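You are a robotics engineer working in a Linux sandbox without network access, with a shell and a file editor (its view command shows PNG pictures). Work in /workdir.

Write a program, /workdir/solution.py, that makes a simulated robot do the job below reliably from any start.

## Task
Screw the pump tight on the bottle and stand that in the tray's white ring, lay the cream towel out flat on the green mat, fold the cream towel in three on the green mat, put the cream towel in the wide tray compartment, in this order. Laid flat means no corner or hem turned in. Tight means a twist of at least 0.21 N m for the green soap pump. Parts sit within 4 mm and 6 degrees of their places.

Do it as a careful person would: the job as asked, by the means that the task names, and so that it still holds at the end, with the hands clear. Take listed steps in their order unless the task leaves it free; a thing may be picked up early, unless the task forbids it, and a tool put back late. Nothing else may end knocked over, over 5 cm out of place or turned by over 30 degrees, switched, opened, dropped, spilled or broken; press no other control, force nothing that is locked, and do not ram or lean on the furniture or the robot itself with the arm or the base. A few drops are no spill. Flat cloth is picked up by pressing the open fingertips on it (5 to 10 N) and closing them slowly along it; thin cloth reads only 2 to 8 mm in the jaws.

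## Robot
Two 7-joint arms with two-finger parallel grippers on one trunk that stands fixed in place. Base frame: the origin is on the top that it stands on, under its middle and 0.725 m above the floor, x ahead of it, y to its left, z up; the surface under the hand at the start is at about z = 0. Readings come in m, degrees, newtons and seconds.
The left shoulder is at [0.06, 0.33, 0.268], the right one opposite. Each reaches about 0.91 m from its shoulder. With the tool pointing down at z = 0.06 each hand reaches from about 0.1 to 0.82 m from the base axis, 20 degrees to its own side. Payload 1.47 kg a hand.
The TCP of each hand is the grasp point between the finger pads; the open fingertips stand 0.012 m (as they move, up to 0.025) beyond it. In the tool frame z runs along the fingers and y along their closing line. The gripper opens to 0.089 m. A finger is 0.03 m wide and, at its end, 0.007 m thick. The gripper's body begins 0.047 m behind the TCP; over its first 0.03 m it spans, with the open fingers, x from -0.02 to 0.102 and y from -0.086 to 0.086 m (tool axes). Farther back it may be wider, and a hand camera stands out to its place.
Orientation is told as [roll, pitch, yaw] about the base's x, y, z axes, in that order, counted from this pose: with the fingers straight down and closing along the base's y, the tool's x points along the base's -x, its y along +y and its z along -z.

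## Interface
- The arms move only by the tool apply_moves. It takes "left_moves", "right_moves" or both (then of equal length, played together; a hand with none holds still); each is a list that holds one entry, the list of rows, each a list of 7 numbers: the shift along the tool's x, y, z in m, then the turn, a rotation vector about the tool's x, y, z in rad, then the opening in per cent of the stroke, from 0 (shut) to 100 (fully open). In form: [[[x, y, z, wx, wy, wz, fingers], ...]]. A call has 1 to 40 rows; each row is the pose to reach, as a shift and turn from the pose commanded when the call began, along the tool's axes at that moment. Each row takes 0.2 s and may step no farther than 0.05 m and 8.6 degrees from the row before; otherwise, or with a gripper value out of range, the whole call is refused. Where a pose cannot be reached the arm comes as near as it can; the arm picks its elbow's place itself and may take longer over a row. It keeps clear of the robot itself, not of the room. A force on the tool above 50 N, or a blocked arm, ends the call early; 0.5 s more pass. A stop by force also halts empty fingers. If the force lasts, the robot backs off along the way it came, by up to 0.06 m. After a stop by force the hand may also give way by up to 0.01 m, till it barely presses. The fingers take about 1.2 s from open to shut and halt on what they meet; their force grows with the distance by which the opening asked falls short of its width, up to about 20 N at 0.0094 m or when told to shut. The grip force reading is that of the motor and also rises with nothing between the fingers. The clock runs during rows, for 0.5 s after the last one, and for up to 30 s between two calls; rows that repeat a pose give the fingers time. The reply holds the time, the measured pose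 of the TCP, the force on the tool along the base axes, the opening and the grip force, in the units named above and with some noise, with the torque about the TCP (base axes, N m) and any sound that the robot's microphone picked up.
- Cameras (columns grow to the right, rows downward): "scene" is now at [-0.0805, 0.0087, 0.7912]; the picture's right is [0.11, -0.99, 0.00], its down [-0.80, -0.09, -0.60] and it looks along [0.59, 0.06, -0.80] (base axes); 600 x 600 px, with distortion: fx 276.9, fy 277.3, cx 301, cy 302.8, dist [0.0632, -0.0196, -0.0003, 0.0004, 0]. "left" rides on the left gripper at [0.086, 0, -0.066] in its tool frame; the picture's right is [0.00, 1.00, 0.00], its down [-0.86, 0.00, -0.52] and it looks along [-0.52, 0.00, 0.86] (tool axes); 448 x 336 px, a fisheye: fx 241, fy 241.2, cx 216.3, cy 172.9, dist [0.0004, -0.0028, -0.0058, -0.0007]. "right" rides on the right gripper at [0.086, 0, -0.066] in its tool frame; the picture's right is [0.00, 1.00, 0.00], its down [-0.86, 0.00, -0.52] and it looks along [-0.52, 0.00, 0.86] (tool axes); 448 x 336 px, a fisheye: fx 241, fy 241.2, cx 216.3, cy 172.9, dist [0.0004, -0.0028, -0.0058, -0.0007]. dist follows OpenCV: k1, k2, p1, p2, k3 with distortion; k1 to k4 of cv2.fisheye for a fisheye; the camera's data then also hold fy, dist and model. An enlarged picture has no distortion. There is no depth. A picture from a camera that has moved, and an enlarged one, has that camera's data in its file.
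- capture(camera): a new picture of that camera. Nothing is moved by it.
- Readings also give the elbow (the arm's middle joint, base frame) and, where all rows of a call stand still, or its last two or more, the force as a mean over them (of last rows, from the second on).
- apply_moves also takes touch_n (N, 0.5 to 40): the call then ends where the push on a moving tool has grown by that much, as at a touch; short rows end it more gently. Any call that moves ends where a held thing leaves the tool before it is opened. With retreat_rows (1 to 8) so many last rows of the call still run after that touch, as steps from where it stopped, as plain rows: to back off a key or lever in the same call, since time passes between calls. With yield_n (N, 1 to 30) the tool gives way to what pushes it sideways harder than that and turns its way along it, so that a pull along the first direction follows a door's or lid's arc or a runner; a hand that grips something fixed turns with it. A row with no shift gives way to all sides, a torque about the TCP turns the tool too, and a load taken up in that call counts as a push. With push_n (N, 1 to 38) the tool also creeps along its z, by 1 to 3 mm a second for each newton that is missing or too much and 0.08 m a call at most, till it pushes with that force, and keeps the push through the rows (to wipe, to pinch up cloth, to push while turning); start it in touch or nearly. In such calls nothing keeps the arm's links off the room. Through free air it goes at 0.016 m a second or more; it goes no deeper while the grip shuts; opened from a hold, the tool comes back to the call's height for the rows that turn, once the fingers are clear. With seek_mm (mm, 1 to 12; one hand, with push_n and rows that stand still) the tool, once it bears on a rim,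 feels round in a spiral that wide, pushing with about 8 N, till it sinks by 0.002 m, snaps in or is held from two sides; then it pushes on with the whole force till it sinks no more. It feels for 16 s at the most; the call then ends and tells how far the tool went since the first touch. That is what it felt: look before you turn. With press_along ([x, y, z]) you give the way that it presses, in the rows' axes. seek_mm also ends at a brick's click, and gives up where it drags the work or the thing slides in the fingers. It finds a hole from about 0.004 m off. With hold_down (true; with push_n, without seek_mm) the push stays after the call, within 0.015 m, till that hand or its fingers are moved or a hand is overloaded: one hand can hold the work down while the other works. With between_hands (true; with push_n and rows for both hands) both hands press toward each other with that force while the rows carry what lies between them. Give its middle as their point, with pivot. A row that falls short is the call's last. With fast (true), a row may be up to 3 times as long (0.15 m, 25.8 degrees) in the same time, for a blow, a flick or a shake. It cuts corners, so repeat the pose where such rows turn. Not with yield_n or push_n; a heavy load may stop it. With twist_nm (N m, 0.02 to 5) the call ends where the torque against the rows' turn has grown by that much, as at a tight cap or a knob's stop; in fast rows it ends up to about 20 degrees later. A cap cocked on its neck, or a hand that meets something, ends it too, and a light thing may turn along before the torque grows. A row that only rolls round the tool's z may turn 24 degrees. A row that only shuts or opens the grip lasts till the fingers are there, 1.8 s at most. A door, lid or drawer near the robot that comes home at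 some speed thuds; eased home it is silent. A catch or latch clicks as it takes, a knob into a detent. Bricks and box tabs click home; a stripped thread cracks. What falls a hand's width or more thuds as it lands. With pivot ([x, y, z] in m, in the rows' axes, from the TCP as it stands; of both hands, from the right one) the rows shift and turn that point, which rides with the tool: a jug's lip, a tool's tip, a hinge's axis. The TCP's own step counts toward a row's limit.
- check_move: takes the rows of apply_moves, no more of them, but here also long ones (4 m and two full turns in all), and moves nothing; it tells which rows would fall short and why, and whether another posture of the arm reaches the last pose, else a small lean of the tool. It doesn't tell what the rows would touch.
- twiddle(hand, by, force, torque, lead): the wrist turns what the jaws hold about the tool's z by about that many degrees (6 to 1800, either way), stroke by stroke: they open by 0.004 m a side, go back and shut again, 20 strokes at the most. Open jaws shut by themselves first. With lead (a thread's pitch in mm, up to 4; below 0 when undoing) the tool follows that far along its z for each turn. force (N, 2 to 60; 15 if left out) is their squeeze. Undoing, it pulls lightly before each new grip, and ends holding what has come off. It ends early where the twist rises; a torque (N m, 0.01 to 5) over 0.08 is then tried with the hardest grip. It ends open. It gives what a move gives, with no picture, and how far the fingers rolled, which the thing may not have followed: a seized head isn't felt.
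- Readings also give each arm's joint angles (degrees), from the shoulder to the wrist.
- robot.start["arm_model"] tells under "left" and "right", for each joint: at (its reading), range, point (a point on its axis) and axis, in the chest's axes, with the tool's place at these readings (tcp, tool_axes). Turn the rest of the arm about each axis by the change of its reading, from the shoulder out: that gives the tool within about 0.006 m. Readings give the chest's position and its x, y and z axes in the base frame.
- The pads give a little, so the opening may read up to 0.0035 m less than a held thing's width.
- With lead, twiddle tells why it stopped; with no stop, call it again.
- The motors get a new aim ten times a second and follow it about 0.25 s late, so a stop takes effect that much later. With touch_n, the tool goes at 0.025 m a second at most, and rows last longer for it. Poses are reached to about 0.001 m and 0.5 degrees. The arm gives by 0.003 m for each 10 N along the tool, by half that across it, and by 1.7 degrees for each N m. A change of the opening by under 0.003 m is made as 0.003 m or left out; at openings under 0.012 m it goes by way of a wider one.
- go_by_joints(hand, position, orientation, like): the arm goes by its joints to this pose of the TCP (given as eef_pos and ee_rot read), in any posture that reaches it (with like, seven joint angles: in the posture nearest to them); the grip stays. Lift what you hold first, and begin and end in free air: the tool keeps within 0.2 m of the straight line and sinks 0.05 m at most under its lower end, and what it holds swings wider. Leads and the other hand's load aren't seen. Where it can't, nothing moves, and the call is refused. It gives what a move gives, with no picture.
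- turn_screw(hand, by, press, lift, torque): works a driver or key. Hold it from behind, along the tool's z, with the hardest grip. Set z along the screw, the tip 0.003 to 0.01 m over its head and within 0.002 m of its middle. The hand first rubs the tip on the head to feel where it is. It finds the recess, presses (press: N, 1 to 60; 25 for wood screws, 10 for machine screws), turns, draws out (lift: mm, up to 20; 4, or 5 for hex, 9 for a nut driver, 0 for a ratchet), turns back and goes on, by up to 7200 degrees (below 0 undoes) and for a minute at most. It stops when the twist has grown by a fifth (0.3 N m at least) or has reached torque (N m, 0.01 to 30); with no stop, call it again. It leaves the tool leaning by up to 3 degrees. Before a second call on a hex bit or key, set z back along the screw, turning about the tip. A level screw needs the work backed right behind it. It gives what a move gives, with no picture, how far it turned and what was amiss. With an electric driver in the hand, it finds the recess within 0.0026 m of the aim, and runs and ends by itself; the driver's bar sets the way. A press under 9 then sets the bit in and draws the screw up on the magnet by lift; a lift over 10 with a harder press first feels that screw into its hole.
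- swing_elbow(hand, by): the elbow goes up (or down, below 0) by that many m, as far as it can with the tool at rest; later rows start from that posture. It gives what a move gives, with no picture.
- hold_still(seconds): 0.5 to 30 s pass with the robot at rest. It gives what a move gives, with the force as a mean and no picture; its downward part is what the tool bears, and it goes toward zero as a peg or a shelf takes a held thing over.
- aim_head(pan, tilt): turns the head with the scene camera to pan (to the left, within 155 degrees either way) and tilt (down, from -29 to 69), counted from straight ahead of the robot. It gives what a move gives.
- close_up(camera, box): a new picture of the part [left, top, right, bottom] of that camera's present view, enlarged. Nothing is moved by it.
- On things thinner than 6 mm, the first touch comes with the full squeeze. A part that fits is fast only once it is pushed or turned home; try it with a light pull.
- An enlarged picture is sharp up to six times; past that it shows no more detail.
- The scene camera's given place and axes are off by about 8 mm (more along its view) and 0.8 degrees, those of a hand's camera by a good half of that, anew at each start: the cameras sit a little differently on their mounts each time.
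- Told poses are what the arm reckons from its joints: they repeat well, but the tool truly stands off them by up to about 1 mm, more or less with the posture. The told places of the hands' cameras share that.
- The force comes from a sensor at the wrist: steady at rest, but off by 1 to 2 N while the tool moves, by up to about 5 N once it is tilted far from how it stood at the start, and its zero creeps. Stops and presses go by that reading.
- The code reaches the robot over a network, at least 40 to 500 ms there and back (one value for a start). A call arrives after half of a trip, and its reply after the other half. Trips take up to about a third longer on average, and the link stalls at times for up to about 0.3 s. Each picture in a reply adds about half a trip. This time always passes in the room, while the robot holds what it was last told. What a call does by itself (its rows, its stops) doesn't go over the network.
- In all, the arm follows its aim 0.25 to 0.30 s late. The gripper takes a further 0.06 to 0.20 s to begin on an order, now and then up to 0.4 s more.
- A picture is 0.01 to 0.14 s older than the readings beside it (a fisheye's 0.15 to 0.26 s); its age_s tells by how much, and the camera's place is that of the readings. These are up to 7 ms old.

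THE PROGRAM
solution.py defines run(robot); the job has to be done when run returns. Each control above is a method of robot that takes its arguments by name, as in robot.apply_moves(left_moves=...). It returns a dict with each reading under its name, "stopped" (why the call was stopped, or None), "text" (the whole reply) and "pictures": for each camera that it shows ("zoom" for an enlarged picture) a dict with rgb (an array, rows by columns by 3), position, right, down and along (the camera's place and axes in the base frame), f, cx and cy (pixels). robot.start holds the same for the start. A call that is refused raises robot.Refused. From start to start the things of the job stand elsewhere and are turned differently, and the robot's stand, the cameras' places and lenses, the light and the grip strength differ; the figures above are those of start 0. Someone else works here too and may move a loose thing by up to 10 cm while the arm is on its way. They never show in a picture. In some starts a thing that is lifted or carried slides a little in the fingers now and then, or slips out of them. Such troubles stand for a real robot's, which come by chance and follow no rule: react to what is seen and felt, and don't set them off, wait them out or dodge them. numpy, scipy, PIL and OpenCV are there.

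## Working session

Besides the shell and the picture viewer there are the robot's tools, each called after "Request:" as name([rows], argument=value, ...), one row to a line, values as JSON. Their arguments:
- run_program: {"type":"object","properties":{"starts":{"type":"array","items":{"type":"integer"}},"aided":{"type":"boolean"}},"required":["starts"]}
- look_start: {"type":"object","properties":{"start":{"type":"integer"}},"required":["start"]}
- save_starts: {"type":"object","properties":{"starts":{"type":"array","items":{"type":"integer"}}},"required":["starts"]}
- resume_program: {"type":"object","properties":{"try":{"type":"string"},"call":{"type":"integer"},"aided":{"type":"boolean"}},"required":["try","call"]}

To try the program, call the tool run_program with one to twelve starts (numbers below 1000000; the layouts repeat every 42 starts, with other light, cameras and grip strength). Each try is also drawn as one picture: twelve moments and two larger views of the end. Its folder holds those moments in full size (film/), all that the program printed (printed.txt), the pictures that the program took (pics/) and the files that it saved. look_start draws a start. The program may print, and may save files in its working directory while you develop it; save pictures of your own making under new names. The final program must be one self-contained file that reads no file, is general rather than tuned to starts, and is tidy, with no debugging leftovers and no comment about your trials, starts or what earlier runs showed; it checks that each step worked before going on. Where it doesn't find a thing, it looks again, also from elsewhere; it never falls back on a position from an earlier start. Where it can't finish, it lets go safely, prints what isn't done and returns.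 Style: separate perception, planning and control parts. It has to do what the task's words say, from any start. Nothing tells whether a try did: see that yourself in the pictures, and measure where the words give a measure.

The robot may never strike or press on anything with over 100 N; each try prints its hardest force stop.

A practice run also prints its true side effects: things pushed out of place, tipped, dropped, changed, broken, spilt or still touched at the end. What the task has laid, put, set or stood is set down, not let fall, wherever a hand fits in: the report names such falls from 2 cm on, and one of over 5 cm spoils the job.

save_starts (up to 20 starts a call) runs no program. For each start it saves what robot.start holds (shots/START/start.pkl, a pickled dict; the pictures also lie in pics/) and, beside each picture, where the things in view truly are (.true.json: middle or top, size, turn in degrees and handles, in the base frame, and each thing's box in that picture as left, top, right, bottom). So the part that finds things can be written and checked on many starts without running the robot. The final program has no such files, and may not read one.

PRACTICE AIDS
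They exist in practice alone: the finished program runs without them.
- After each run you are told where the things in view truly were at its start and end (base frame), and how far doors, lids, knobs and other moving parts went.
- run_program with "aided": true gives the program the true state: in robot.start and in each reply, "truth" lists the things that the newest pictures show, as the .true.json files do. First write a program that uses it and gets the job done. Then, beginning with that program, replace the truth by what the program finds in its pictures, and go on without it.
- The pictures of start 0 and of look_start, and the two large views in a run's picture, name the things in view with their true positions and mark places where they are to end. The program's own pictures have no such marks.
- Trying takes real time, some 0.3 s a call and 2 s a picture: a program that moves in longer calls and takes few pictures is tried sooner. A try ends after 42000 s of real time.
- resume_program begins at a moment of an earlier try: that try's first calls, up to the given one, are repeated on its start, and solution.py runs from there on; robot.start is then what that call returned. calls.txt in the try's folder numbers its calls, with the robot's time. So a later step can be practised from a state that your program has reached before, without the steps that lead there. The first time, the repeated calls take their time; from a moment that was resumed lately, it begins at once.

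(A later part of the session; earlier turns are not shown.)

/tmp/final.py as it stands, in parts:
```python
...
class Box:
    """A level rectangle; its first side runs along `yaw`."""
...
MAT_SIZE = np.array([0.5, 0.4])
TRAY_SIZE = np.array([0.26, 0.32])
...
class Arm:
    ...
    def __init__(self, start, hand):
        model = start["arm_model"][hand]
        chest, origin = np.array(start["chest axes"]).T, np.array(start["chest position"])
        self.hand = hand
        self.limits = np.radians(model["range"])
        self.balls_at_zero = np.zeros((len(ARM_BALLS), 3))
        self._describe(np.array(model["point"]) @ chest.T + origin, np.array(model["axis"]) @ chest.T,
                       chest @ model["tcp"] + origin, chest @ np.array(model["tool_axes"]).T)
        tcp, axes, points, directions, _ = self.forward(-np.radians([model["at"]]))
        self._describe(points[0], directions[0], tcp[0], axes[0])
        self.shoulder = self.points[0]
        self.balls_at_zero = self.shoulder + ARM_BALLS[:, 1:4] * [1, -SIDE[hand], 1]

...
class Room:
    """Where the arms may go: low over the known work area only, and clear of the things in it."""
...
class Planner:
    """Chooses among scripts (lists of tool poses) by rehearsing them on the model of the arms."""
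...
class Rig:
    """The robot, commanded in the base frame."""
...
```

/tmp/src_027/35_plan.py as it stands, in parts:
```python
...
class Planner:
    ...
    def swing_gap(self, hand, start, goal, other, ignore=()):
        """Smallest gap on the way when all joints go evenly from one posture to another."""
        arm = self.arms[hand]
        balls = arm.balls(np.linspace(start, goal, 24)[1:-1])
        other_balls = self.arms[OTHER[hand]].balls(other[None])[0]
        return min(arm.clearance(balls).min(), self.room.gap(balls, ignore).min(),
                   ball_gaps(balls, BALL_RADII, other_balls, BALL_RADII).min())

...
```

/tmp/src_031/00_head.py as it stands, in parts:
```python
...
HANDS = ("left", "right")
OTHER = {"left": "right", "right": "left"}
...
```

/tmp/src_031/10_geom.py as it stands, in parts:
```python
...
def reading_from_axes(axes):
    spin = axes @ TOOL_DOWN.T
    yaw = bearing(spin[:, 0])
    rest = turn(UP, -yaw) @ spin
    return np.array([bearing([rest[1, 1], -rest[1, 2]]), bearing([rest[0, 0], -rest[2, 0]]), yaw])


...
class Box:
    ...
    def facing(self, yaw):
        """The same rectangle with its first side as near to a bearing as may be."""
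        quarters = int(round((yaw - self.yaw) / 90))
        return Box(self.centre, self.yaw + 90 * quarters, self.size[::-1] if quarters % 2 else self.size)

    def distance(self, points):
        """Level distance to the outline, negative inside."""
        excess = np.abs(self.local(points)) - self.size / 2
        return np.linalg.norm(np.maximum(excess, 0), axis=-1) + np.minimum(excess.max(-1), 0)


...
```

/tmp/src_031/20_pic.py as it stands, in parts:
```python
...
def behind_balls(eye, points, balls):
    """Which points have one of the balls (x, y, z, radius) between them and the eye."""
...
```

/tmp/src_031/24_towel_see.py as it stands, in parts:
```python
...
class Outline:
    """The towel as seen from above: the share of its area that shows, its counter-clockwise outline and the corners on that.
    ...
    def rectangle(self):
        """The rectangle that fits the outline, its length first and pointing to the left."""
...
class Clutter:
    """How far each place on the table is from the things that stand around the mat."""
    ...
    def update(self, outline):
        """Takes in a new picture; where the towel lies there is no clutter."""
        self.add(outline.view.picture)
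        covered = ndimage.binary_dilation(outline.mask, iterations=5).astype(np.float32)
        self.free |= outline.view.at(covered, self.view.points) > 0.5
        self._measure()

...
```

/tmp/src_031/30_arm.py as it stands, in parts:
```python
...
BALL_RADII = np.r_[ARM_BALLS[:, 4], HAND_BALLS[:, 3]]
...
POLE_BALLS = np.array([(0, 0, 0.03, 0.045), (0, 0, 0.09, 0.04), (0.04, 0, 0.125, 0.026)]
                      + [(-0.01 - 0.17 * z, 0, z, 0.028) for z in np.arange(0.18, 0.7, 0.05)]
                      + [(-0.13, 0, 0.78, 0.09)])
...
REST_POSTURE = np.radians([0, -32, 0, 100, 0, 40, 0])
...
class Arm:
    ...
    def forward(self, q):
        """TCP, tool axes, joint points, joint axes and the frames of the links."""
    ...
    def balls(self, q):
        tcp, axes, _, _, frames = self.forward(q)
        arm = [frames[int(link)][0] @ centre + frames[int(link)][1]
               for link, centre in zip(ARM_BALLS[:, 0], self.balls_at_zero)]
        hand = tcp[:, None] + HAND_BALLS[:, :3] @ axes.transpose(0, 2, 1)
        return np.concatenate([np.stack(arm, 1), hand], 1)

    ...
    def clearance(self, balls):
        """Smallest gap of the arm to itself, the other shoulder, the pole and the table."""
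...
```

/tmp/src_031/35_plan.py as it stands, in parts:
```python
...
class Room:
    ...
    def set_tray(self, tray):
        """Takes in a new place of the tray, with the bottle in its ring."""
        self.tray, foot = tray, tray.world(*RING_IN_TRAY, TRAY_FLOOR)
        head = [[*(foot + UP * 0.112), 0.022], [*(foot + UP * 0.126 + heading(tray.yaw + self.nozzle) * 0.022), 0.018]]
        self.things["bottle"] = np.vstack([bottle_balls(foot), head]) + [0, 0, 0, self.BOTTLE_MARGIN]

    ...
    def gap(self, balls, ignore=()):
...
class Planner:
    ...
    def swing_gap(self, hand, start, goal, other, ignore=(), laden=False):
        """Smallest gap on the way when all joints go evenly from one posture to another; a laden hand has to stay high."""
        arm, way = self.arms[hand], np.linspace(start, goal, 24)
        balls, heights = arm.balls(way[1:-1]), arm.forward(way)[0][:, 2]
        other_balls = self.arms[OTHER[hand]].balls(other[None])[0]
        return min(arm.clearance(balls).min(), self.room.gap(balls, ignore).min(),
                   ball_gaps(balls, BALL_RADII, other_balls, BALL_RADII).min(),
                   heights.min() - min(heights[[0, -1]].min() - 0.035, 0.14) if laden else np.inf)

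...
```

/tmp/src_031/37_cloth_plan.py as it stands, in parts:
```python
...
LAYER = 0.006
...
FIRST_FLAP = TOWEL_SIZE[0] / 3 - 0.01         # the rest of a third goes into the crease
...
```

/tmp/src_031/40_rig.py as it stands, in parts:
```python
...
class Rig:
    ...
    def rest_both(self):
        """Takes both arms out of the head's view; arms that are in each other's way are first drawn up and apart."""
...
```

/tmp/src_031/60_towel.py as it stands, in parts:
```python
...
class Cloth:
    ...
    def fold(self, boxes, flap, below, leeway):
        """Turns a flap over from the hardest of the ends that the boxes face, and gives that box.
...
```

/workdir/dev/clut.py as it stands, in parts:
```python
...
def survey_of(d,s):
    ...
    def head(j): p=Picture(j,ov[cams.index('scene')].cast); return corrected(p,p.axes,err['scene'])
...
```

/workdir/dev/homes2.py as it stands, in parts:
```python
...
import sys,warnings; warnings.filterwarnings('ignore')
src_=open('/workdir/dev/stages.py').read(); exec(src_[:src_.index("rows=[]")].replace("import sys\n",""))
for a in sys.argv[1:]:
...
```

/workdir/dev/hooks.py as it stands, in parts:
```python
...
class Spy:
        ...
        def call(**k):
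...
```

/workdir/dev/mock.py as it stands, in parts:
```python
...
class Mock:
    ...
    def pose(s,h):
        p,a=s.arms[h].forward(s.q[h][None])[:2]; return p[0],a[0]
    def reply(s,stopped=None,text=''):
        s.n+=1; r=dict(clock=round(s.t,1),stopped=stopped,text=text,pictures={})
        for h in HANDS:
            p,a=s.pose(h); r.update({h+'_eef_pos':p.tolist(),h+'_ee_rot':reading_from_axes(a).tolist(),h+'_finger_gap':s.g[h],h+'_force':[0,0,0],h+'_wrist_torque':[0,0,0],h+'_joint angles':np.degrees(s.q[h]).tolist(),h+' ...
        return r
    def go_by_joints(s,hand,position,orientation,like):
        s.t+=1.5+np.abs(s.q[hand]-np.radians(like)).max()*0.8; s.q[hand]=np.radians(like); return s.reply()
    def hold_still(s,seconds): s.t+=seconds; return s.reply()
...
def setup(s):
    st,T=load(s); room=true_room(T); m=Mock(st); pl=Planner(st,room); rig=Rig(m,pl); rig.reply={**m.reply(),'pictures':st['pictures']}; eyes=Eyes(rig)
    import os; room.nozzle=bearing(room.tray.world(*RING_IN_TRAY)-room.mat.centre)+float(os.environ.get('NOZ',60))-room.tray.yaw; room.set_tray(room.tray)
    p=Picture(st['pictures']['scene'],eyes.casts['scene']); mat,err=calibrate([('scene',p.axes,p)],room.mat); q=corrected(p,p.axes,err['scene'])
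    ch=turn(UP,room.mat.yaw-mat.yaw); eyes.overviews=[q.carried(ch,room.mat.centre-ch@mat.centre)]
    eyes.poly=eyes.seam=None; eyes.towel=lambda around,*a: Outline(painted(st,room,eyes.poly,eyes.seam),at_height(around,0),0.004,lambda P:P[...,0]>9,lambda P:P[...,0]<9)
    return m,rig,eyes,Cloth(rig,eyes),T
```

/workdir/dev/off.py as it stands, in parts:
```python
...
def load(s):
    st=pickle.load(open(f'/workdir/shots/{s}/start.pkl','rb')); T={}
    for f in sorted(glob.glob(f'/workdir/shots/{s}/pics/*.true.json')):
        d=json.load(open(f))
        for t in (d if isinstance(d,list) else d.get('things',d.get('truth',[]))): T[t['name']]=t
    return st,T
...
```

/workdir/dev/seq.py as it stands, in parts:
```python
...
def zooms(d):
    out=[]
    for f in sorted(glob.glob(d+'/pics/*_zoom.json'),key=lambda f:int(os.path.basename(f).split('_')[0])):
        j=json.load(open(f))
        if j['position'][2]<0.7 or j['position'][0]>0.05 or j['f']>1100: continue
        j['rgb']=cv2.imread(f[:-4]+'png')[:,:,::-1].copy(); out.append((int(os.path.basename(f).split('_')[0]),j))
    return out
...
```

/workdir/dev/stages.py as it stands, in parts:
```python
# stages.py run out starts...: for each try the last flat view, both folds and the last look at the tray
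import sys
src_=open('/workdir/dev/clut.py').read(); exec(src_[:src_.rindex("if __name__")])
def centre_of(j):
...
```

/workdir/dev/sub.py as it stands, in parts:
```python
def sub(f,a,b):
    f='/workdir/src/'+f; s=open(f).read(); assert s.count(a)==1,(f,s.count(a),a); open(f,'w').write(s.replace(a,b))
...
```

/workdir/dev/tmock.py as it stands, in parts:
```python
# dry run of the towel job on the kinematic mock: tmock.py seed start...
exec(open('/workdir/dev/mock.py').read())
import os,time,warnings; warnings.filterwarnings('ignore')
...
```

View /tmp/q.png

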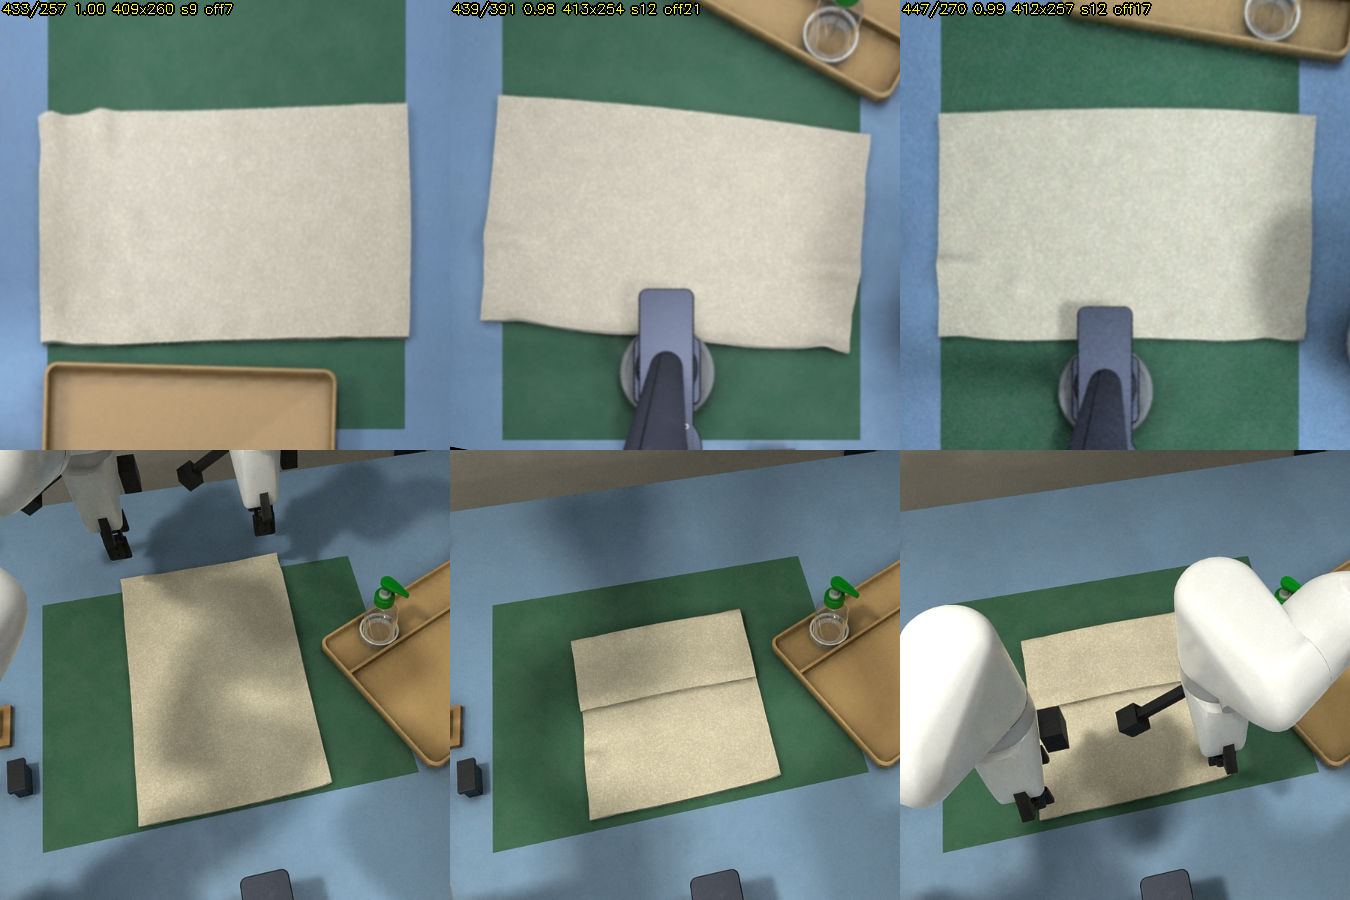

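```bash
cd /workdir; cat > /tmp/r.py <<'E'
import sys,warnings; warnings.filterwarnings('ignore')
exec(open('/workdir/dev/mock.py').read())
src_=open('/workdir/dev/stages.py').read(); exec(src_[:src_.index("rows=[]")].replace("import sys\n",""))
s=450; d=f'/workdir/runs/031_start{s}'; room0,ov,head,cams=survey_of(d,s); Z=dict(zooms(d))
m,rig,eyes,cl,T=setup(s%42); room=rig.planner.room; room.mat=room0.mat; room.nozzle=-139+156; room.set_tray(room0.tray)
room.clutter=Clutter(room.mat,room.tray,ov); rig.tolerance=0.012
for n in (185,217,241,266):
    p=head(Z[n]); o=Outline(p,room.mat.centre,0.0042,lambda P:behind_balls(p.position,P,(POLE_BALLS+[0,0,0,0.012])[:-2]),lambda P:room.mat.distance(P)<0.02); room.clutter.update(o)
m.q={h:REST_POSTURE.copy() for h in HANDS}; rig.reply=m.reply(); cl.seen=o; cl.still_there=lambda:None
g0=m.go_by_joints
def go(hand,position,orientation,like):
    a,b=m.q[hand],np.radians(like); arm=rig.planner.arms[hand]; way=np.linspace(a,b,41); B=arm.balls(way); O=rig.planner.arms[OTHER[hand]].balls(m.q[OTHER[hand]][None])[0]
    tcp,ax=arm.forward(way)[:2]
    print('go',hand,np.degrees(a).round(),'->',np.degrees(b).round()); print('   tcp',tcp[::8].round(2).tolist())
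    G=np.linalg.norm(B[:,:,None]-O[None,None],axis=-1)-BALL_RADII[:,None]-BALL_RADII[None]; k=np.unravel_index(G.argmin(),G.shape)
    print('   other',G.min().round(3),k,'self',arm.clearance(B).min().round(3),'room',room.gap(B).min().round(3),'tipz',(tcp+ax[:,:,2]*0.025)[:,2].min().round(3), 'gaps',G.min((1,2))[:16:2].round(3))
    return g0(hand,position,orientation,like)
m.go_by_joints=go
b=o.rectangle(); print(b.centre,b.yaw); r=cl.fold([b,b.facing(b.yaw+180)],FIRST_FLAP,LAYER,0.005); print('folded from',r.yaw,m.short)
for h in HANDS: print(h,rig.pose(h)[0],reading_from_axes(rig.pose(h)[1]),np.degrees(m.q[h]).round())
rig.rest_both()
E
python3 /tmp/r.py
```

```text
[0.3976 0.0167 0.    ] 179.61712369563384
go left [  0. -32.   0. 100.   0.  40.   0.] -> [  0. -32.   0. 118.   0.  94.   0.]
   tcp [[0.5, 0.33, 0.74], [0.5, 0.33, 0.66], [0.49, 0.33, 0.58], [0.46, 0.33, 0.51], [0.41, 0.33, 0.45], [0.36, 0.33, 0.4]]
   other 0.38 (np.int64(0), np.int64(4), np.int64(4)) self 0.066 room 0.047 tipz 0.374 gaps [0.38 0.38 0.38 0.38 0.38 0.38 0.38 0.38]
go left [  0. -32.   0. 118.   0.  94.   0.] -> [ 62.  37. -50.  99.  32.  60.  92.]
   tcp [[0.36, 0.33, 0.4], [0.43, 0.29, 0.35], [0.48, 0.24, 0.3], [0.53, 0.2, 0.23], [0.56, 0.16, 0.17], [0.59, 0.12, 0.12]]
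   other 0.363 (np.int64(40), np.int64(8), np.int64(5)) self 0.066 room 0.02 tipz 0.095 gaps [0.38  0.38  0.381 0.381 0.382 0.384 0.385 0.387]
go right [  0. -32.   0. 100.   0.  40.   0.] -> [ 17.  29.   9.  96.  -5.  55. -63.]
   tcp [[0.5, -0.33, 0.74], [0.58, -0.28, 0.63], [0.63, -0.23, 0.51], [0.65, -0.18, 0.38], [0.64, -0.13, 0.25], [0.6, -0.09, 0.12]]
   other 0.04 (np.int64(40), np.int64(22), np.int64(23)) self 0.066 room 0.06 tipz 0.095 gaps [0.363 0.361 0.36  0.358 0.357 0.355 0.334 0.309]
folded from 359.61712369563384 []
left [0.3467 0.1241 0.1264] [ 44.9933  -0.8765 -89.5062] [169.  46. -93. 171.  57.   3. 114.]
right [ 0.3407 -0.0884  0.1264] [ 44.9933  -0.8765 -89.5062] [ 45. -18.   8. 162. -81.  33.  33.]
go left [169.  46. -93. 171.  57.   3. 114.] -> [113.  20. -62. 153.  38.  33.  76.]
   tcp [[0.35, 0.12, 0.13], [0.34, 0.14, 0.07], [0.32, 0.15, 0.03], [0.3, 0.15, 0.0], [0.28, 0.14, -0.01], [0.27, 0.12, -0.01]]
   other 0.037 (np.int64(3), np.int64(23), np.int64(22)) self 0.024 room 0.031 tipz -0.038 gaps [0.039 0.037 0.037 0.038 0.041 0.045 0.049 0.054]
go left [113.  20. -62. 153.  38.  33.  76.] -> [ 56.  -6. -31. 136.  19.  64.  38.]
   tcp [[0.27, 0.12, -0.01], [0.27, 0.11, 0.0], [0.28, 0.09, 0.03], [0.3, 0.09, 0.06], [0.33, 0.1, 0.11], [0.35, 0.11, 0.15]]
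   other 0.025 (np.int64(20), np.int64(23), np.int64(22)) self 0.024 room 0.065 tipz -0.036 gaps [0.04  0.039 0.038 0.038 0.038 0.039 0.038 0.033]
go left [ 56.  -6. -31. 136.  19.  64.  38.] -> [  0. -32.   0. 118.   0.  94.   0.]
   tcp [[0.35, 0.11, 0.15], [0.38, 0.15, 0.2], [0.39, 0.19, 0.25], [0.39, 0.24, 0.3], [0.38, 0.28, 0.35], [0.36, 0.33, 0.4]]
   other 0.088 (np.int64(0), np.int64(28), np.int64(22)) self 0.066 room 0.023 tipz 0.131 gaps [0.088 0.097 0.107 0.119 0.132 0.145 0.159 0.173]
go left [  0. -32.   0. 118.   0.  94.   0.] -> [  0. -32.   0. 100.   0.  40.   0.]
   tcp [[0.36, 0.33, 0.4], [0.41, 0.33, 0.45], [0.46, 0.33, 0.51], [0.49, 0.33, 0.58], [0.5, 0.33, 0.66], [0.5, 0.33, 0.74]]
   other 0.247 (np.int64(0), np.int64(4), np.int64(16)) self 0.066 room 0.047 tipz 0.374 gaps [0.247 0.247 0.247 0.247 0.247 0.247 0.247 0.247]
go right [ 45. -18.   8. 162. -81.  33.  33.] -> [  0. -32.   0. 100.   0.  40.   0.]
   tcp [[0.34, -0.09, 0.13], [0.43, -0.09, 0.23], [0.5, -0.13, 0.35], [0.54, -0.19, 0.47], [0.54, -0.27, 0.61], [0.5, -0.33, 0.74]]
   other 0.247 (np.int64(0), np.int64(16), np.int64(4)) self 0.066 room 0.069 tipz 0.109 gaps [0.247 0.25  0.259 0.274 0.293 0.315 0.341 0.369]
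```

```bash
cd /workdir; python3 - <<'E'
exec(open('/workdir/dev/sub.py').read())
P='35_plan.py'
sub(P,'''        """Smallest gap on the way when all joints go evenly from one posture to another; a laden hand has to stay high."""''',
'''        """Smallest gap on the way when all joints go evenly from one posture to another.

        The hand must not dip towards the table, and a laden one has to stay higher still."""''')
sub(P,"heights.min() - min(heights[[0, -1]].min() - 0.035, 0.14) if laden else np.inf)",
      "heights.min() - np.clip(heights[[0, -1]].min() - 0.035, 0.035, 0.14 if laden else 0.07))")
E
python3 /tmp/r.py | sed -n '/^folded/,$p'
python3 - <<'E'
import re,glob
for d in sorted(glob.glob('/workdir/runs/027_start*')):
    P=[(float(a),int(b)) for a,b in re.findall(r' t=([\d.]+)/(\d+)',open(d+'/log.txt').read())]
    print(d[-3:],' '.join(f"{t}s:{next((w for x,w in P if x>=t),0)//60}m" for t in (100,250,400,510,630,750,900) if P[-1][0]>=t),'end',P[-1][0],P[-1][1]//60)
E
```

```text
folded from 359.61712369563384 []
left [0.3467 0.1241 0.1264] [ 44.9933  -0.8765 -89.5062] [169.  46. -93. 171.  57.   3. 114.]
right [ 0.3407 -0.0884  0.1264] [ 44.9933  -0.8765 -89.5062] [ 45. -18.   8. 162. -81.  33.  33.]
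go right [ 45. -18.   8. 162. -81.  33.  33.] -> [  0. -32.   0. 100.   0.  40.   0.]
   tcp [[0.34, -0.09, 0.13], [0.43, -0.09, 0.23], [0.5, -0.13, 0.35], [0.54, -0.19, 0.47], [0.54, -0.27, 0.61], [0.5, -0.33, 0.74]]
   other 0.038 (np.int64(1), np.int64(22), np.int64(23)) self 0.066 room 0.069 tipz 0.109 gaps [0.039 0.042 0.064 0.096 0.127 0.147 0.172 0.202]
go left [ 151.   28. -132.  122.   21.   79.  102.] -> [101.   8. -88. 115.  14.  66.  68.]
   tcp [[0.4, 0.14, 0.3], [0.42, 0.15, 0.28], [0.45, 0.16, 0.26], [0.47, 0.17, 0.24], [0.49, 0.18, 0.24], [0.51, 0.19, 0.24]]
   other 0.4 (np.int64(0), np.int64(16), np.int64(27)) self 0.066 room 0.077 tipz 0.21 gaps [0.4   0.402 0.406 0.409 0.41  0.41  0.41  0.411]
go left [101.   8. -88. 115.  14.  66.  68.] -> [ 50. -12. -44. 107.   7.  53.  34.]
   tcp [[0.51, 0.19, 0.24], [0.53, 0.2, 0.25], [0.56, 0.21, 0.27], [0.58, 0.22, 0.31], [0.59, 0.24, 0.36], [0.6, 0.27, 0.41]]
   other 0.415 (np.int64(40), np.int64(4), np.int64(4)) self 0.066 room 0.027 tipz 0.213 gaps [0.458 0.461 0.462 0.462 0.462 0.462 0.462 0.461]
go left [ 50. -12. -44. 107.   7.  53.  34.] -> [  0. -32.   0. 100.   0.  40.   0.]
   tcp [[0.6, 0.27, 0.41], [0.6, 0.29, 0.47], [0.59, 0.32, 0.54], [0.56, 0.33, 0.61], [0.53, 0.34, 0.68], [0.5, 0.33, 0.74]]
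   other 0.38 (np.int64(40), np.int64(4), np.int64(4)) self 0.066 room 0.059 tipz 0.39 gaps [0.415 0.412 0.409 0.406 0.403 0.4   0.398 0.396]
252 100s:7m 250s:21m 400s:43m 510s:58m 630s:70m end 734.6 84
253 100s:6m 250s:18m 400s:40m 510s:51m end 581.2 60
257 100s:6m 250s:16m 400s:36m 510s:50m 630s:63m 750s:75m end 862.6 88
258 100s:7m 250s:19m 400s:40m 510s:56m 630s:67m end 654.0 70
263 100s:6m 250s:20m 400s:39m 510s:52m end 607.0 64
269 100s:5m 250s:17m 400s:36m 510s:51m 630s:61m end 678.2 67
271 100s:7m 250s:17m 400s:29m 510s:38m end 537.7 40
277 100s:6m 250s:16m 400s:31m 510s:44m 630s:57m end 721.5 68
279 100s:6m 250s:20m 400s:37m 510s:49m 630s:61m end 653.9 65
284 100s:6m 250s:18m 400s:39m 510s:52m end 564.5 58
288 100s:6m 250s:20m 400s:37m 510s:50m 630s:63m end 652.6 66
293 100s:5m 250s:17m 400s:35m 510s:52m 630s:63m 750s:80m end 773.4 84
```

```bash
cd /workdir; cat src/*.py > /tmp/final.py; python3 dev/undef.py /tmp/final.py; diff /tmp/solution_031.py /tmp/final.py
cat > /tmp/mk.py <<'E'
import sys,warnings; warnings.filterwarnings('ignore')
src_=open('/workdir/dev/stages.py').read(); exec(src_[:src_.index("rows=[]")].replace("import sys\n",""))
room=survey_of('/workdir/runs/031_start450',450)[0]; st=load(450%42)[0]
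model=json.loads(json.dumps(st['arm_model'],default=lambda a:np.asarray(a).tolist()))
open('/workdir/solution.py','w').write(open('/tmp/final.py').read()+f'''

whole_job = run


def run(robot):
    if robot.start["clock"] < 100:
        return whole_job(robot)
    start = {{"arm_model": {model!r}, **robot.start}}
    room = Room()
    room.mat = Box({room.mat.centre.tolist()}, {room.mat.yaw}, MAT_SIZE)
    room.nozzle = 17.0
    room.set_tray(Box({room.tray.centre.tolist()}, {room.tray.yaw}, TRAY_SIZE))
    rig = Rig(robot, Planner(start, room))
    rig.tolerance, rig.grip = 0.012, dict.fromkeys(HANDS, 25.0)
    for hand in HANDS:
        print(hand, rig.reply[hand + "_eef_pos"], rig.reply[hand + "_ee_rot"], rig.reply[hand + "_joint angles"])
    for name in ("go_by_joints", "apply_moves"):
        def spy(call=getattr(robot, name), name=name, **k):
            r = call(**k)
            print(name, k.get("hand"), r["clock"], r["left_eef_pos"], r["right_eef_pos"], r["left_force"], r["stopped"])
            return r
        setattr(Proxy, name, staticmethod(spy))
    Proxy.Refused, rig.robot = robot.Refused, Proxy
    rig.rest_both()
    print("at rest", rig.reply["left_joint angles"], rig.reply["right_joint angles"])


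class Proxy:
    pass
''')
E
python3 /tmp/mk.py; cat > /tmp/t.py <<'E'
exec(open('/workdir/dev/mock.py').read())
st=load(30)[0]; m=Mock(st); m.q={'left':np.radians([169,46,-93,171,57,3,114]),'right':np.radians([45,-18,8,162,-81,33,33])}; m.g=dict.fromkeys(HANDS,0.022); m.t=509
m.start={**m.reply(),'chest axes':st['chest axes'],'chest position':st['chest position']}
G={}; exec(open('/workdir/solution.py').read(),G); G['run'](m)
E
python3 /tmp/t.py | cut -c1-150
python3 - <<'E'
s=open('/workdir/dev/mock.py').read()
if 'LOWSWING' not in s:
    s=s.replace("        s.t+=1.5+np.abs(s.q[hand]","        z=s.arms[hand].forward(np.linspace(s.q[hand],np.radians(like),30))[0][:,2].min()\n        if z<0.065: print('LOWSWING',hand,round(z,3),flush=True)\n        s.t+=1.5+np.abs(s.q[hand]",1)
    open('/workdir/dev/mock.py','w').write(s)
E
sed -n 1,6p dev/pmock.py | cut -c1-160
export OMP_NUM_THREADS=1 OPENBLAS_NUM_THREADS=1
nohup nice -n 19 python3 dev/tmock.py 7 $(seq 0 41) > /tmp/reg_t.txt 2>&1 &
nohup nice -n 19 sh -c 'for l in $(seq 0 41); do python3 dev/pmock.py 0 0 $l; done' > /tmp/reg_p.txt 2>&1 &
```

```text
1036c1036,1038
<         """Smallest gap on the way when all joints go evenly from one posture to another; a laden hand has to stay high."""
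---
>         """Smallest gap on the way when all joints go evenly from one posture to another.
> 
>         The hand must not dip towards the table, and a laden one has to stay higher still."""
1042c1044
<                    heights.min() - min(heights[[0, -1]].min() - 0.035, 0.14) if laden else np.inf)
---
>                    heights.min() - np.clip(heights[[0, -1]].min() - 0.035, 0.035, 0.14 if laden else 0.07))
left [0.3477404133926917, 0.12824665370006133, 0.12452450333224396] [44.358832759870666, -0.9686338687423638, -88.77049843934199] [169.0, 46.0, -93.0,
right [0.33900809152917843, -0.09037431880908403, 0.12609686093251593] [45.07945067657773, -0.9818303787473259, -89.86589481017752] [45.0, -18.0, 8.0,
go_by_joints right 511.6 [0.3477404133926917, 0.12824665370006133, 0.12452450333224396] [0.4958508833694649, -0.3303588417091739, 0.740471411801872] [
apply_moves None 513.1 [0.3477404133926917, 0.12824665370006097, 0.25] [0.4958508833694649, -0.3303588417091739, 0.740471411801872] [0, 0, 0] None
apply_moves None 515.0 [0.39887020669634377, 0.13912332685003181, 0.2999999999999994] [0.4958508833694649, -0.3303588417091739, 0.740471411801872] [0,
go_by_joints left 517.2 [0.5124677146916898, 0.18797549203306152, 0.23729934912998174] [0.4958508833694649, -0.3303588417091739, 0.740471411801872] [0
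go_by_joints left 519.4 [0.5994675912248136, 0.2682926418766034, 0.41081879355778517] [0.4958508833694649, -0.3303588417091739, 0.740471411801872] [0,
go_by_joints left 521.6 [0.49622337755510104, 0.32964186668333256, 0.7406071310186237] [0.4958508833694649, -0.3303588417091739, 0.740471411801872] [0
at rest [0.0, -32.0, 0.0, 100.0, 0.0, 40.0, 0.0] [0.0, -32.0, 0.0, 100.0, 0.0, 40.0, 0.0]
# dry run of the pump job on the kinematic mock: pmock.py tilt shift start...
exec(open('/workdir/dev/mock.py').read())
import time,warnings; warnings.filterwarnings('ignore')
def dry(s,tilt,shift):
    m,rig,eyes,cl,T=setup(s); room=rig.planner.room; room.things={}; rng=np.random.default_rng(s)
    P=T['green soap pump']; a=heading(P['yaw']+90); a=a*np.sign(a@heading(T['washstand tray']['yaw']))
```

Request:
resume_program(try="031_start450", call=240)

```text
start 450: the program ran to its end; ended at 526 s after 6 calls; force stops 0; side effects: none; picture: runs/032_start450/film.png
truly, at the start (base frame, m): washstand tray middle [0.362, -0.339, 0.01], turned -156.0 degrees; ribbed bottle middle [0.368, -0.413, 0.051], turned -156.0 degrees; green soap pump middle [0.317, -0.295, 0.02], turned 121.0 degrees; cream towel middle [0.33, 0.118, 0.019], its own corners [[0.218, 0.118, 0.005], [0.293, 0.044, 0.005], [0.407, -0.026, 0.005], [0.247, 0.139, 0.058]], 31% lying open; green mat top [0.385, 0.02, 0.0], turned -90.0 degrees; wide tray compartment top [0.33, -0.353, 0.005], turned -156.0 degrees; green soap pump head middle [0.259, -0.323, 0.018], slid to -0.0 (shut 0.0, open 0.009)
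truly, at the end (base frame, m): washstand tray middle [0.362, -0.339, 0.01], turned -156.0 degrees; ribbed bottle middle [0.418, -0.237, 0.051], turned 26.0 degrees; green soap pump middle [0.418, -0.237, 0.059], turned -139.0 degrees; cream towel middle [0.375, 0.044, 0.006], its own corners [[0.549, -0.013, 0.006], [0.363, 0.139, 0.02], [0.215, 0.192, 0.003], [0.185, -0.064, 0.008]], 75% lying open; green mat top [0.385, 0.02, 0.0], turned -90.0 degrees; wide tray compartment top [0.33, -0.353, 0.005], turned -156.0 degrees
truly, parts that move: green soap pump head slides from 0 (shut) to 9 (open) mm: -0 at the start, -0 to -0 on the way, -0 at the end
left [0.3468, 0.1234, 0.1268] [45.2, -1.3, -89.4] [169.7, 45.4, -93.4, 171.4, 53.7, 1.4, 117.0]
right [0.3407, -0.0898, 0.1261] [44.8, -0.5, -88.9] [42.0, -18.3, 9.6, 162.2, -82.2, 30.7, 32.9]
go_by_joints right 515.9 [0.347, 0.1235, 0.1266] [0.4961, -0.3296, 0.7404] [0.9, 1.0, 0.4] None
apply_moves None 518.2 [0.3477, 0.1239, 0.2497] [0.4965, -0.3297, 0.74] [0.9, 0.9, 0.4] None
apply_moves None 520.0 [0.3987, 0.1358, 0.2999] [0.4965, -0.3296, 0.7401] [0.3, 0.1, 0.1] None
go_by_joints left 521.9 [0.5119, 0.1917, 0.2307] [0.4965, -0.3296, 0.7401] [-0.4, 0.1, -0.1] None
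go_by_joints left 523.7 [0.6002, 0.2687, 0.404] [0.4966, -0.3295, 0.7401] [1.0, 0.6, 0.5] None
go_by_joints left 525.6 [0.4955, 0.3298, 0.7405] [0.4966, -0.3296, 0.7399] [1.1, 1.2, 0.6] None
at rest [-0.2, -32.0, 0.2, 99.8, 0.2, 40.4, -0.1] [0.0, -31.9, 0.0, 100.0, 0.0, 39.9, -0.1]
```

```bash
cd /workdir; cp /tmp/final.py solution.py; wc -l /tmp/reg_t.txt /tmp/reg_p.txt; grep -c LOWSWING /tmp/reg_t.txt /tmp/reg_p.txt; grep -n "MISHAP\|FAIL\|UNFIN\|NOFOLD\|LOWSW\|Error" /tmp/reg_t.txt | cut -c1-300; cut -c1-170 /tmp/reg_p.txt
```

```text
  42 /tmp/reg_t.txt
  42 /tmp/reg_p.txt
  84 total
/tmp/reg_t.txt:0
/tmp/reg_p.txt:0
4:3 t=369 cpu=10.9 prep5s c5.5 H90/tr22/0.0 trail-r M90 sw54 L(62>90 m8.5 sw99) L(81>90 m9.8 off31 tr22 cl13 sw65) NOFOLD L(90>90 m6.6 off31 tr22 cl13 sw65) NOFOLD L(89>90 m6.7 off31 tr22 cl13 sw65) NOFOLD L(90>90 m6.5 off31 tr22 cl13 sw65) fold272 fold92 in37/-0 stow stowed
12:11 t=399 cpu=9.6 prep10s c3.8 H84/tr23/0.0 trail-r M90 sw99 MISHAP(out of reach [(35, 'left', array([0.421, 0.223, 0.06 ]))]) MISHAP(out of reach [(53, 'left', array([0.421, 0.223, 0.06 ]))]) trail-l M90 sw99 L(124>84 m10.6 sw-8) L(84>84 m10.0 off24 tr23 cl23 sw99) fold83 fold263 in12/-0 stow sto
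30:29 t=331 cpu=10.6 prep7s c1.4 H0/tr116/0.0 trail-r MISHAP(out of reach [(19, 'right', array([0.58 , 0.017, 0.058]))]) trail-r M180 sw94 s(120>90 m9.3 sw58) s(93>90 m9.0 off9 tr116 cl34 sw99) fold181 fold1 in12/0 stow stowed
0 ok noz 56 near 0.18 t=91 cpu=5 [] []
1 ok noz 60 near 0.07 t=95 cpu=7 [] []
2 ok noz 67 near 0.14 t=96 cpu=4 [] []
3 ok noz 37 near 0.17 t=92 cpu=5 [] []
4 ok noz 104 near 0.05 t=99 cpu=5 [] []
5 ok noz 66 near 0.06 t=93 cpu=6 [] []
6 ok noz 15 near 0.27 t=92 cpu=4 [] []
7 ok noz 96 near 0.21 t=95 cpu=6 [] []
8 ok noz 14 near 0.17 t=92 cpu=5 [] []
9 ok noz 63 near 0.20 t=94 cpu=5 [] []
10 ok noz 10 near 0.04 t=93 cpu=5 [] []
11 ok noz 54 near -0.06 t=94 cpu=4 [] []
12 ok noz 37 near -0.02 t=127 cpu=7 ['the right arm finds no way:insert>aim_at_neck'] []
13 ok noz 2 near 0.16 t=102 cpu=5 [] []
14 ok noz 97 near 0.10 t=91 cpu=5 [] []
15 ok noz 121 near 0.22 t=91 cpu=6 [] []
16 ok noz 5 near 0.22 t=96 cpu=5 [] []
17 ok noz 70 near -0.00 t=93 cpu=7 [] []
18 ok noz 2 near 0.21 t=93 cpu=5 [] []
19 ok noz 45 near -0.09 t=92 cpu=7 [] []
20 ok noz 32 near 0.14 t=94 cpu=5 [] []
21 ok noz 48 near -0.01 t=96 cpu=5 [] []
22 ok noz 22 near 0.08 t=90 cpu=5 [] []
23 ok noz 154 near 0.18 t=92 cpu=6 [] []
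24 ok noz 21 near 0.08 t=96 cpu=5 [] []
25 ok noz 20 near 0.12 t=91 cpu=4 [] []
26 ok noz 60 near 0.01 t=95 cpu=6 [] []
27 ok noz 42 near -0.06 t=91 cpu=5 [] []
28 ok noz 7 near 0.13 t=94 cpu=5 [] []
29 ok noz 52 near 0.00 t=96 cpu=4 [] []
30 ok noz 55 near 0.01 t=122 cpu=7 ['the right arm finds no way:insert>aim_at_neck'] []
31 ok noz 48 near -0.02 t=98 cpu=6 [] []
32 ok noz 28 near 0.18 t=89 cpu=5 [] []
33 ok noz 52 near -0.00 t=94 cpu=6 [] []
34 ok noz 50 near 0.14 t=89 cpu=4 [] []
35 ok noz 140 near 0.16 t=99 cpu=5 [] []
36 ok noz 21 near 0.00 t=88 cpu=5 [] []
37 ok noz 3 near 0.19 t=94 cpu=4 [] []
38 ok noz 35 near -0.03 t=96 cpu=5 [] []
39 ok noz 57 near 0.02 t=99 cpu=5 [] []
40 ok noz 44 near -0.08 t=92 cpu=7 [] []
41 ok noz 43 near -0.03 t=97 cpu=5 [] []
```

```bash
cd /workdir; cat src/*.py | cmp - solution.py && echo "solution.py = src"; diff runs/031_start450/solution.py solution.py; python3 -m py_compile solution.py && python3 dev/undef.py solution.py; grep -n -i "whole_job\|Proxy\|debug\|TODO\|open(\|truth" solution.py; awk 'length>130' solution.py | wc -l; echo "towel dry runs finished: $(grep -c 'stowed$' /tmp/reg_t.txt)/42, pump: $(grep -c ' ok ' /tmp/reg_p.txt)/42"; pgrep -af "mock.py" | head; ls runs/032_start450/film
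```

```text
solution.py = src
1036c1036,1038
<         """Smallest gap on the way when all joints go evenly from one posture to another; a laden hand has to stay high."""
---
>         """Smallest gap on the way when all joints go evenly from one posture to another.
> 
>         The hand must not dip towards the table, and a laden one has to stay higher still."""
1042c1044
<                    heights.min() - min(heights[[0, -1]].min() - 0.035, 0.14) if laden else np.inf)
---
>                    heights.min() - np.clip(heights[[0, -1]].min() - 0.035, 0.035, 0.14 if laden else 0.07))
0
towel dry runs finished: 42/42, pump: 42/42
00_0s.png
01_26s.png
02_60s.png
03_88s.png
04_110s.png
05_138s.png
06_168s.png
07_213s.png
08_278s.png
09_355s.png
10_442s.png
11_526s.png
```

View /workdir/runs/032_start450/film.png

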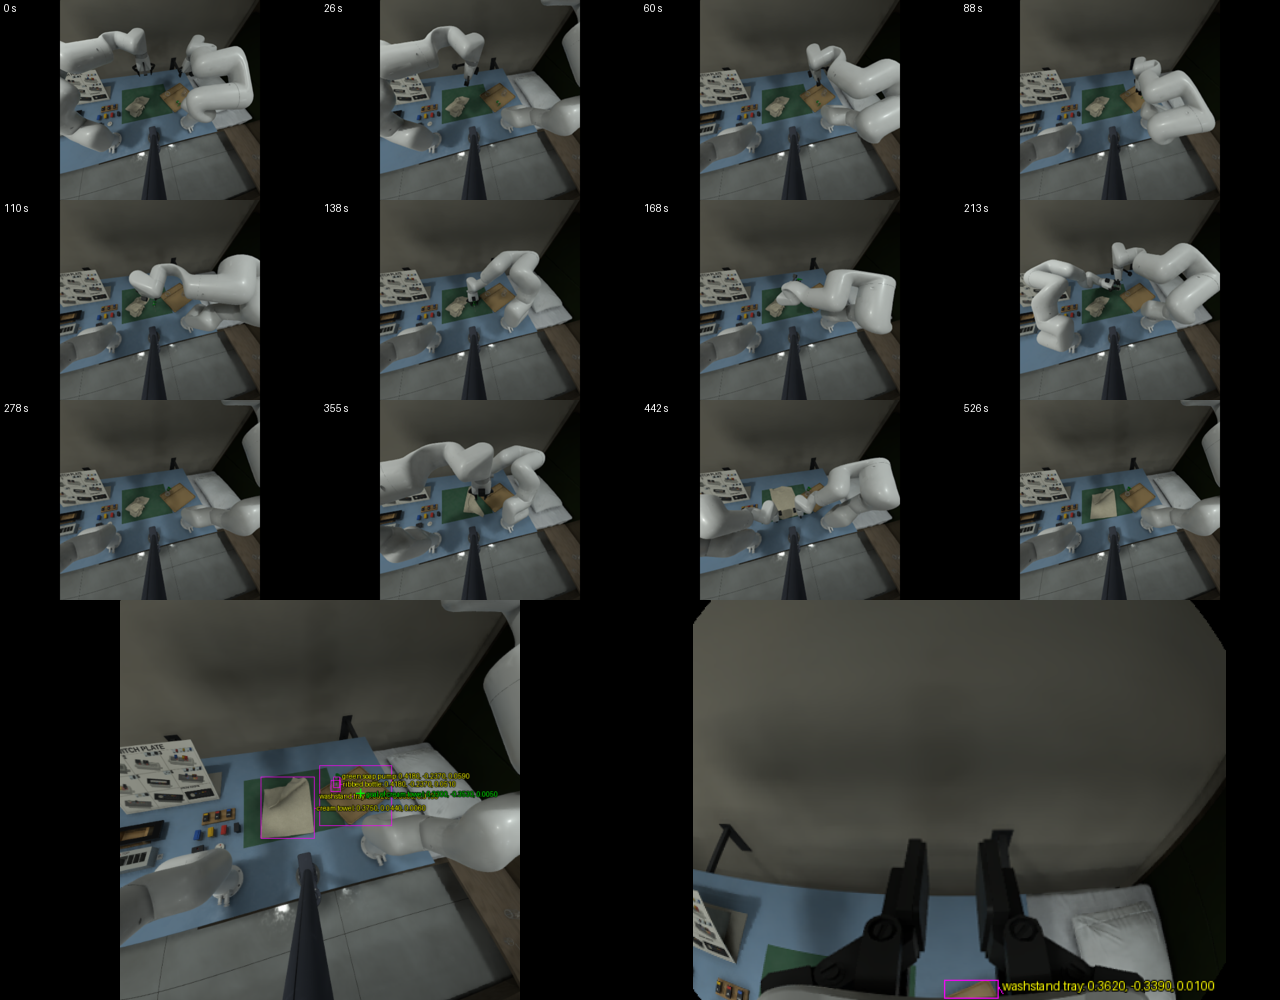

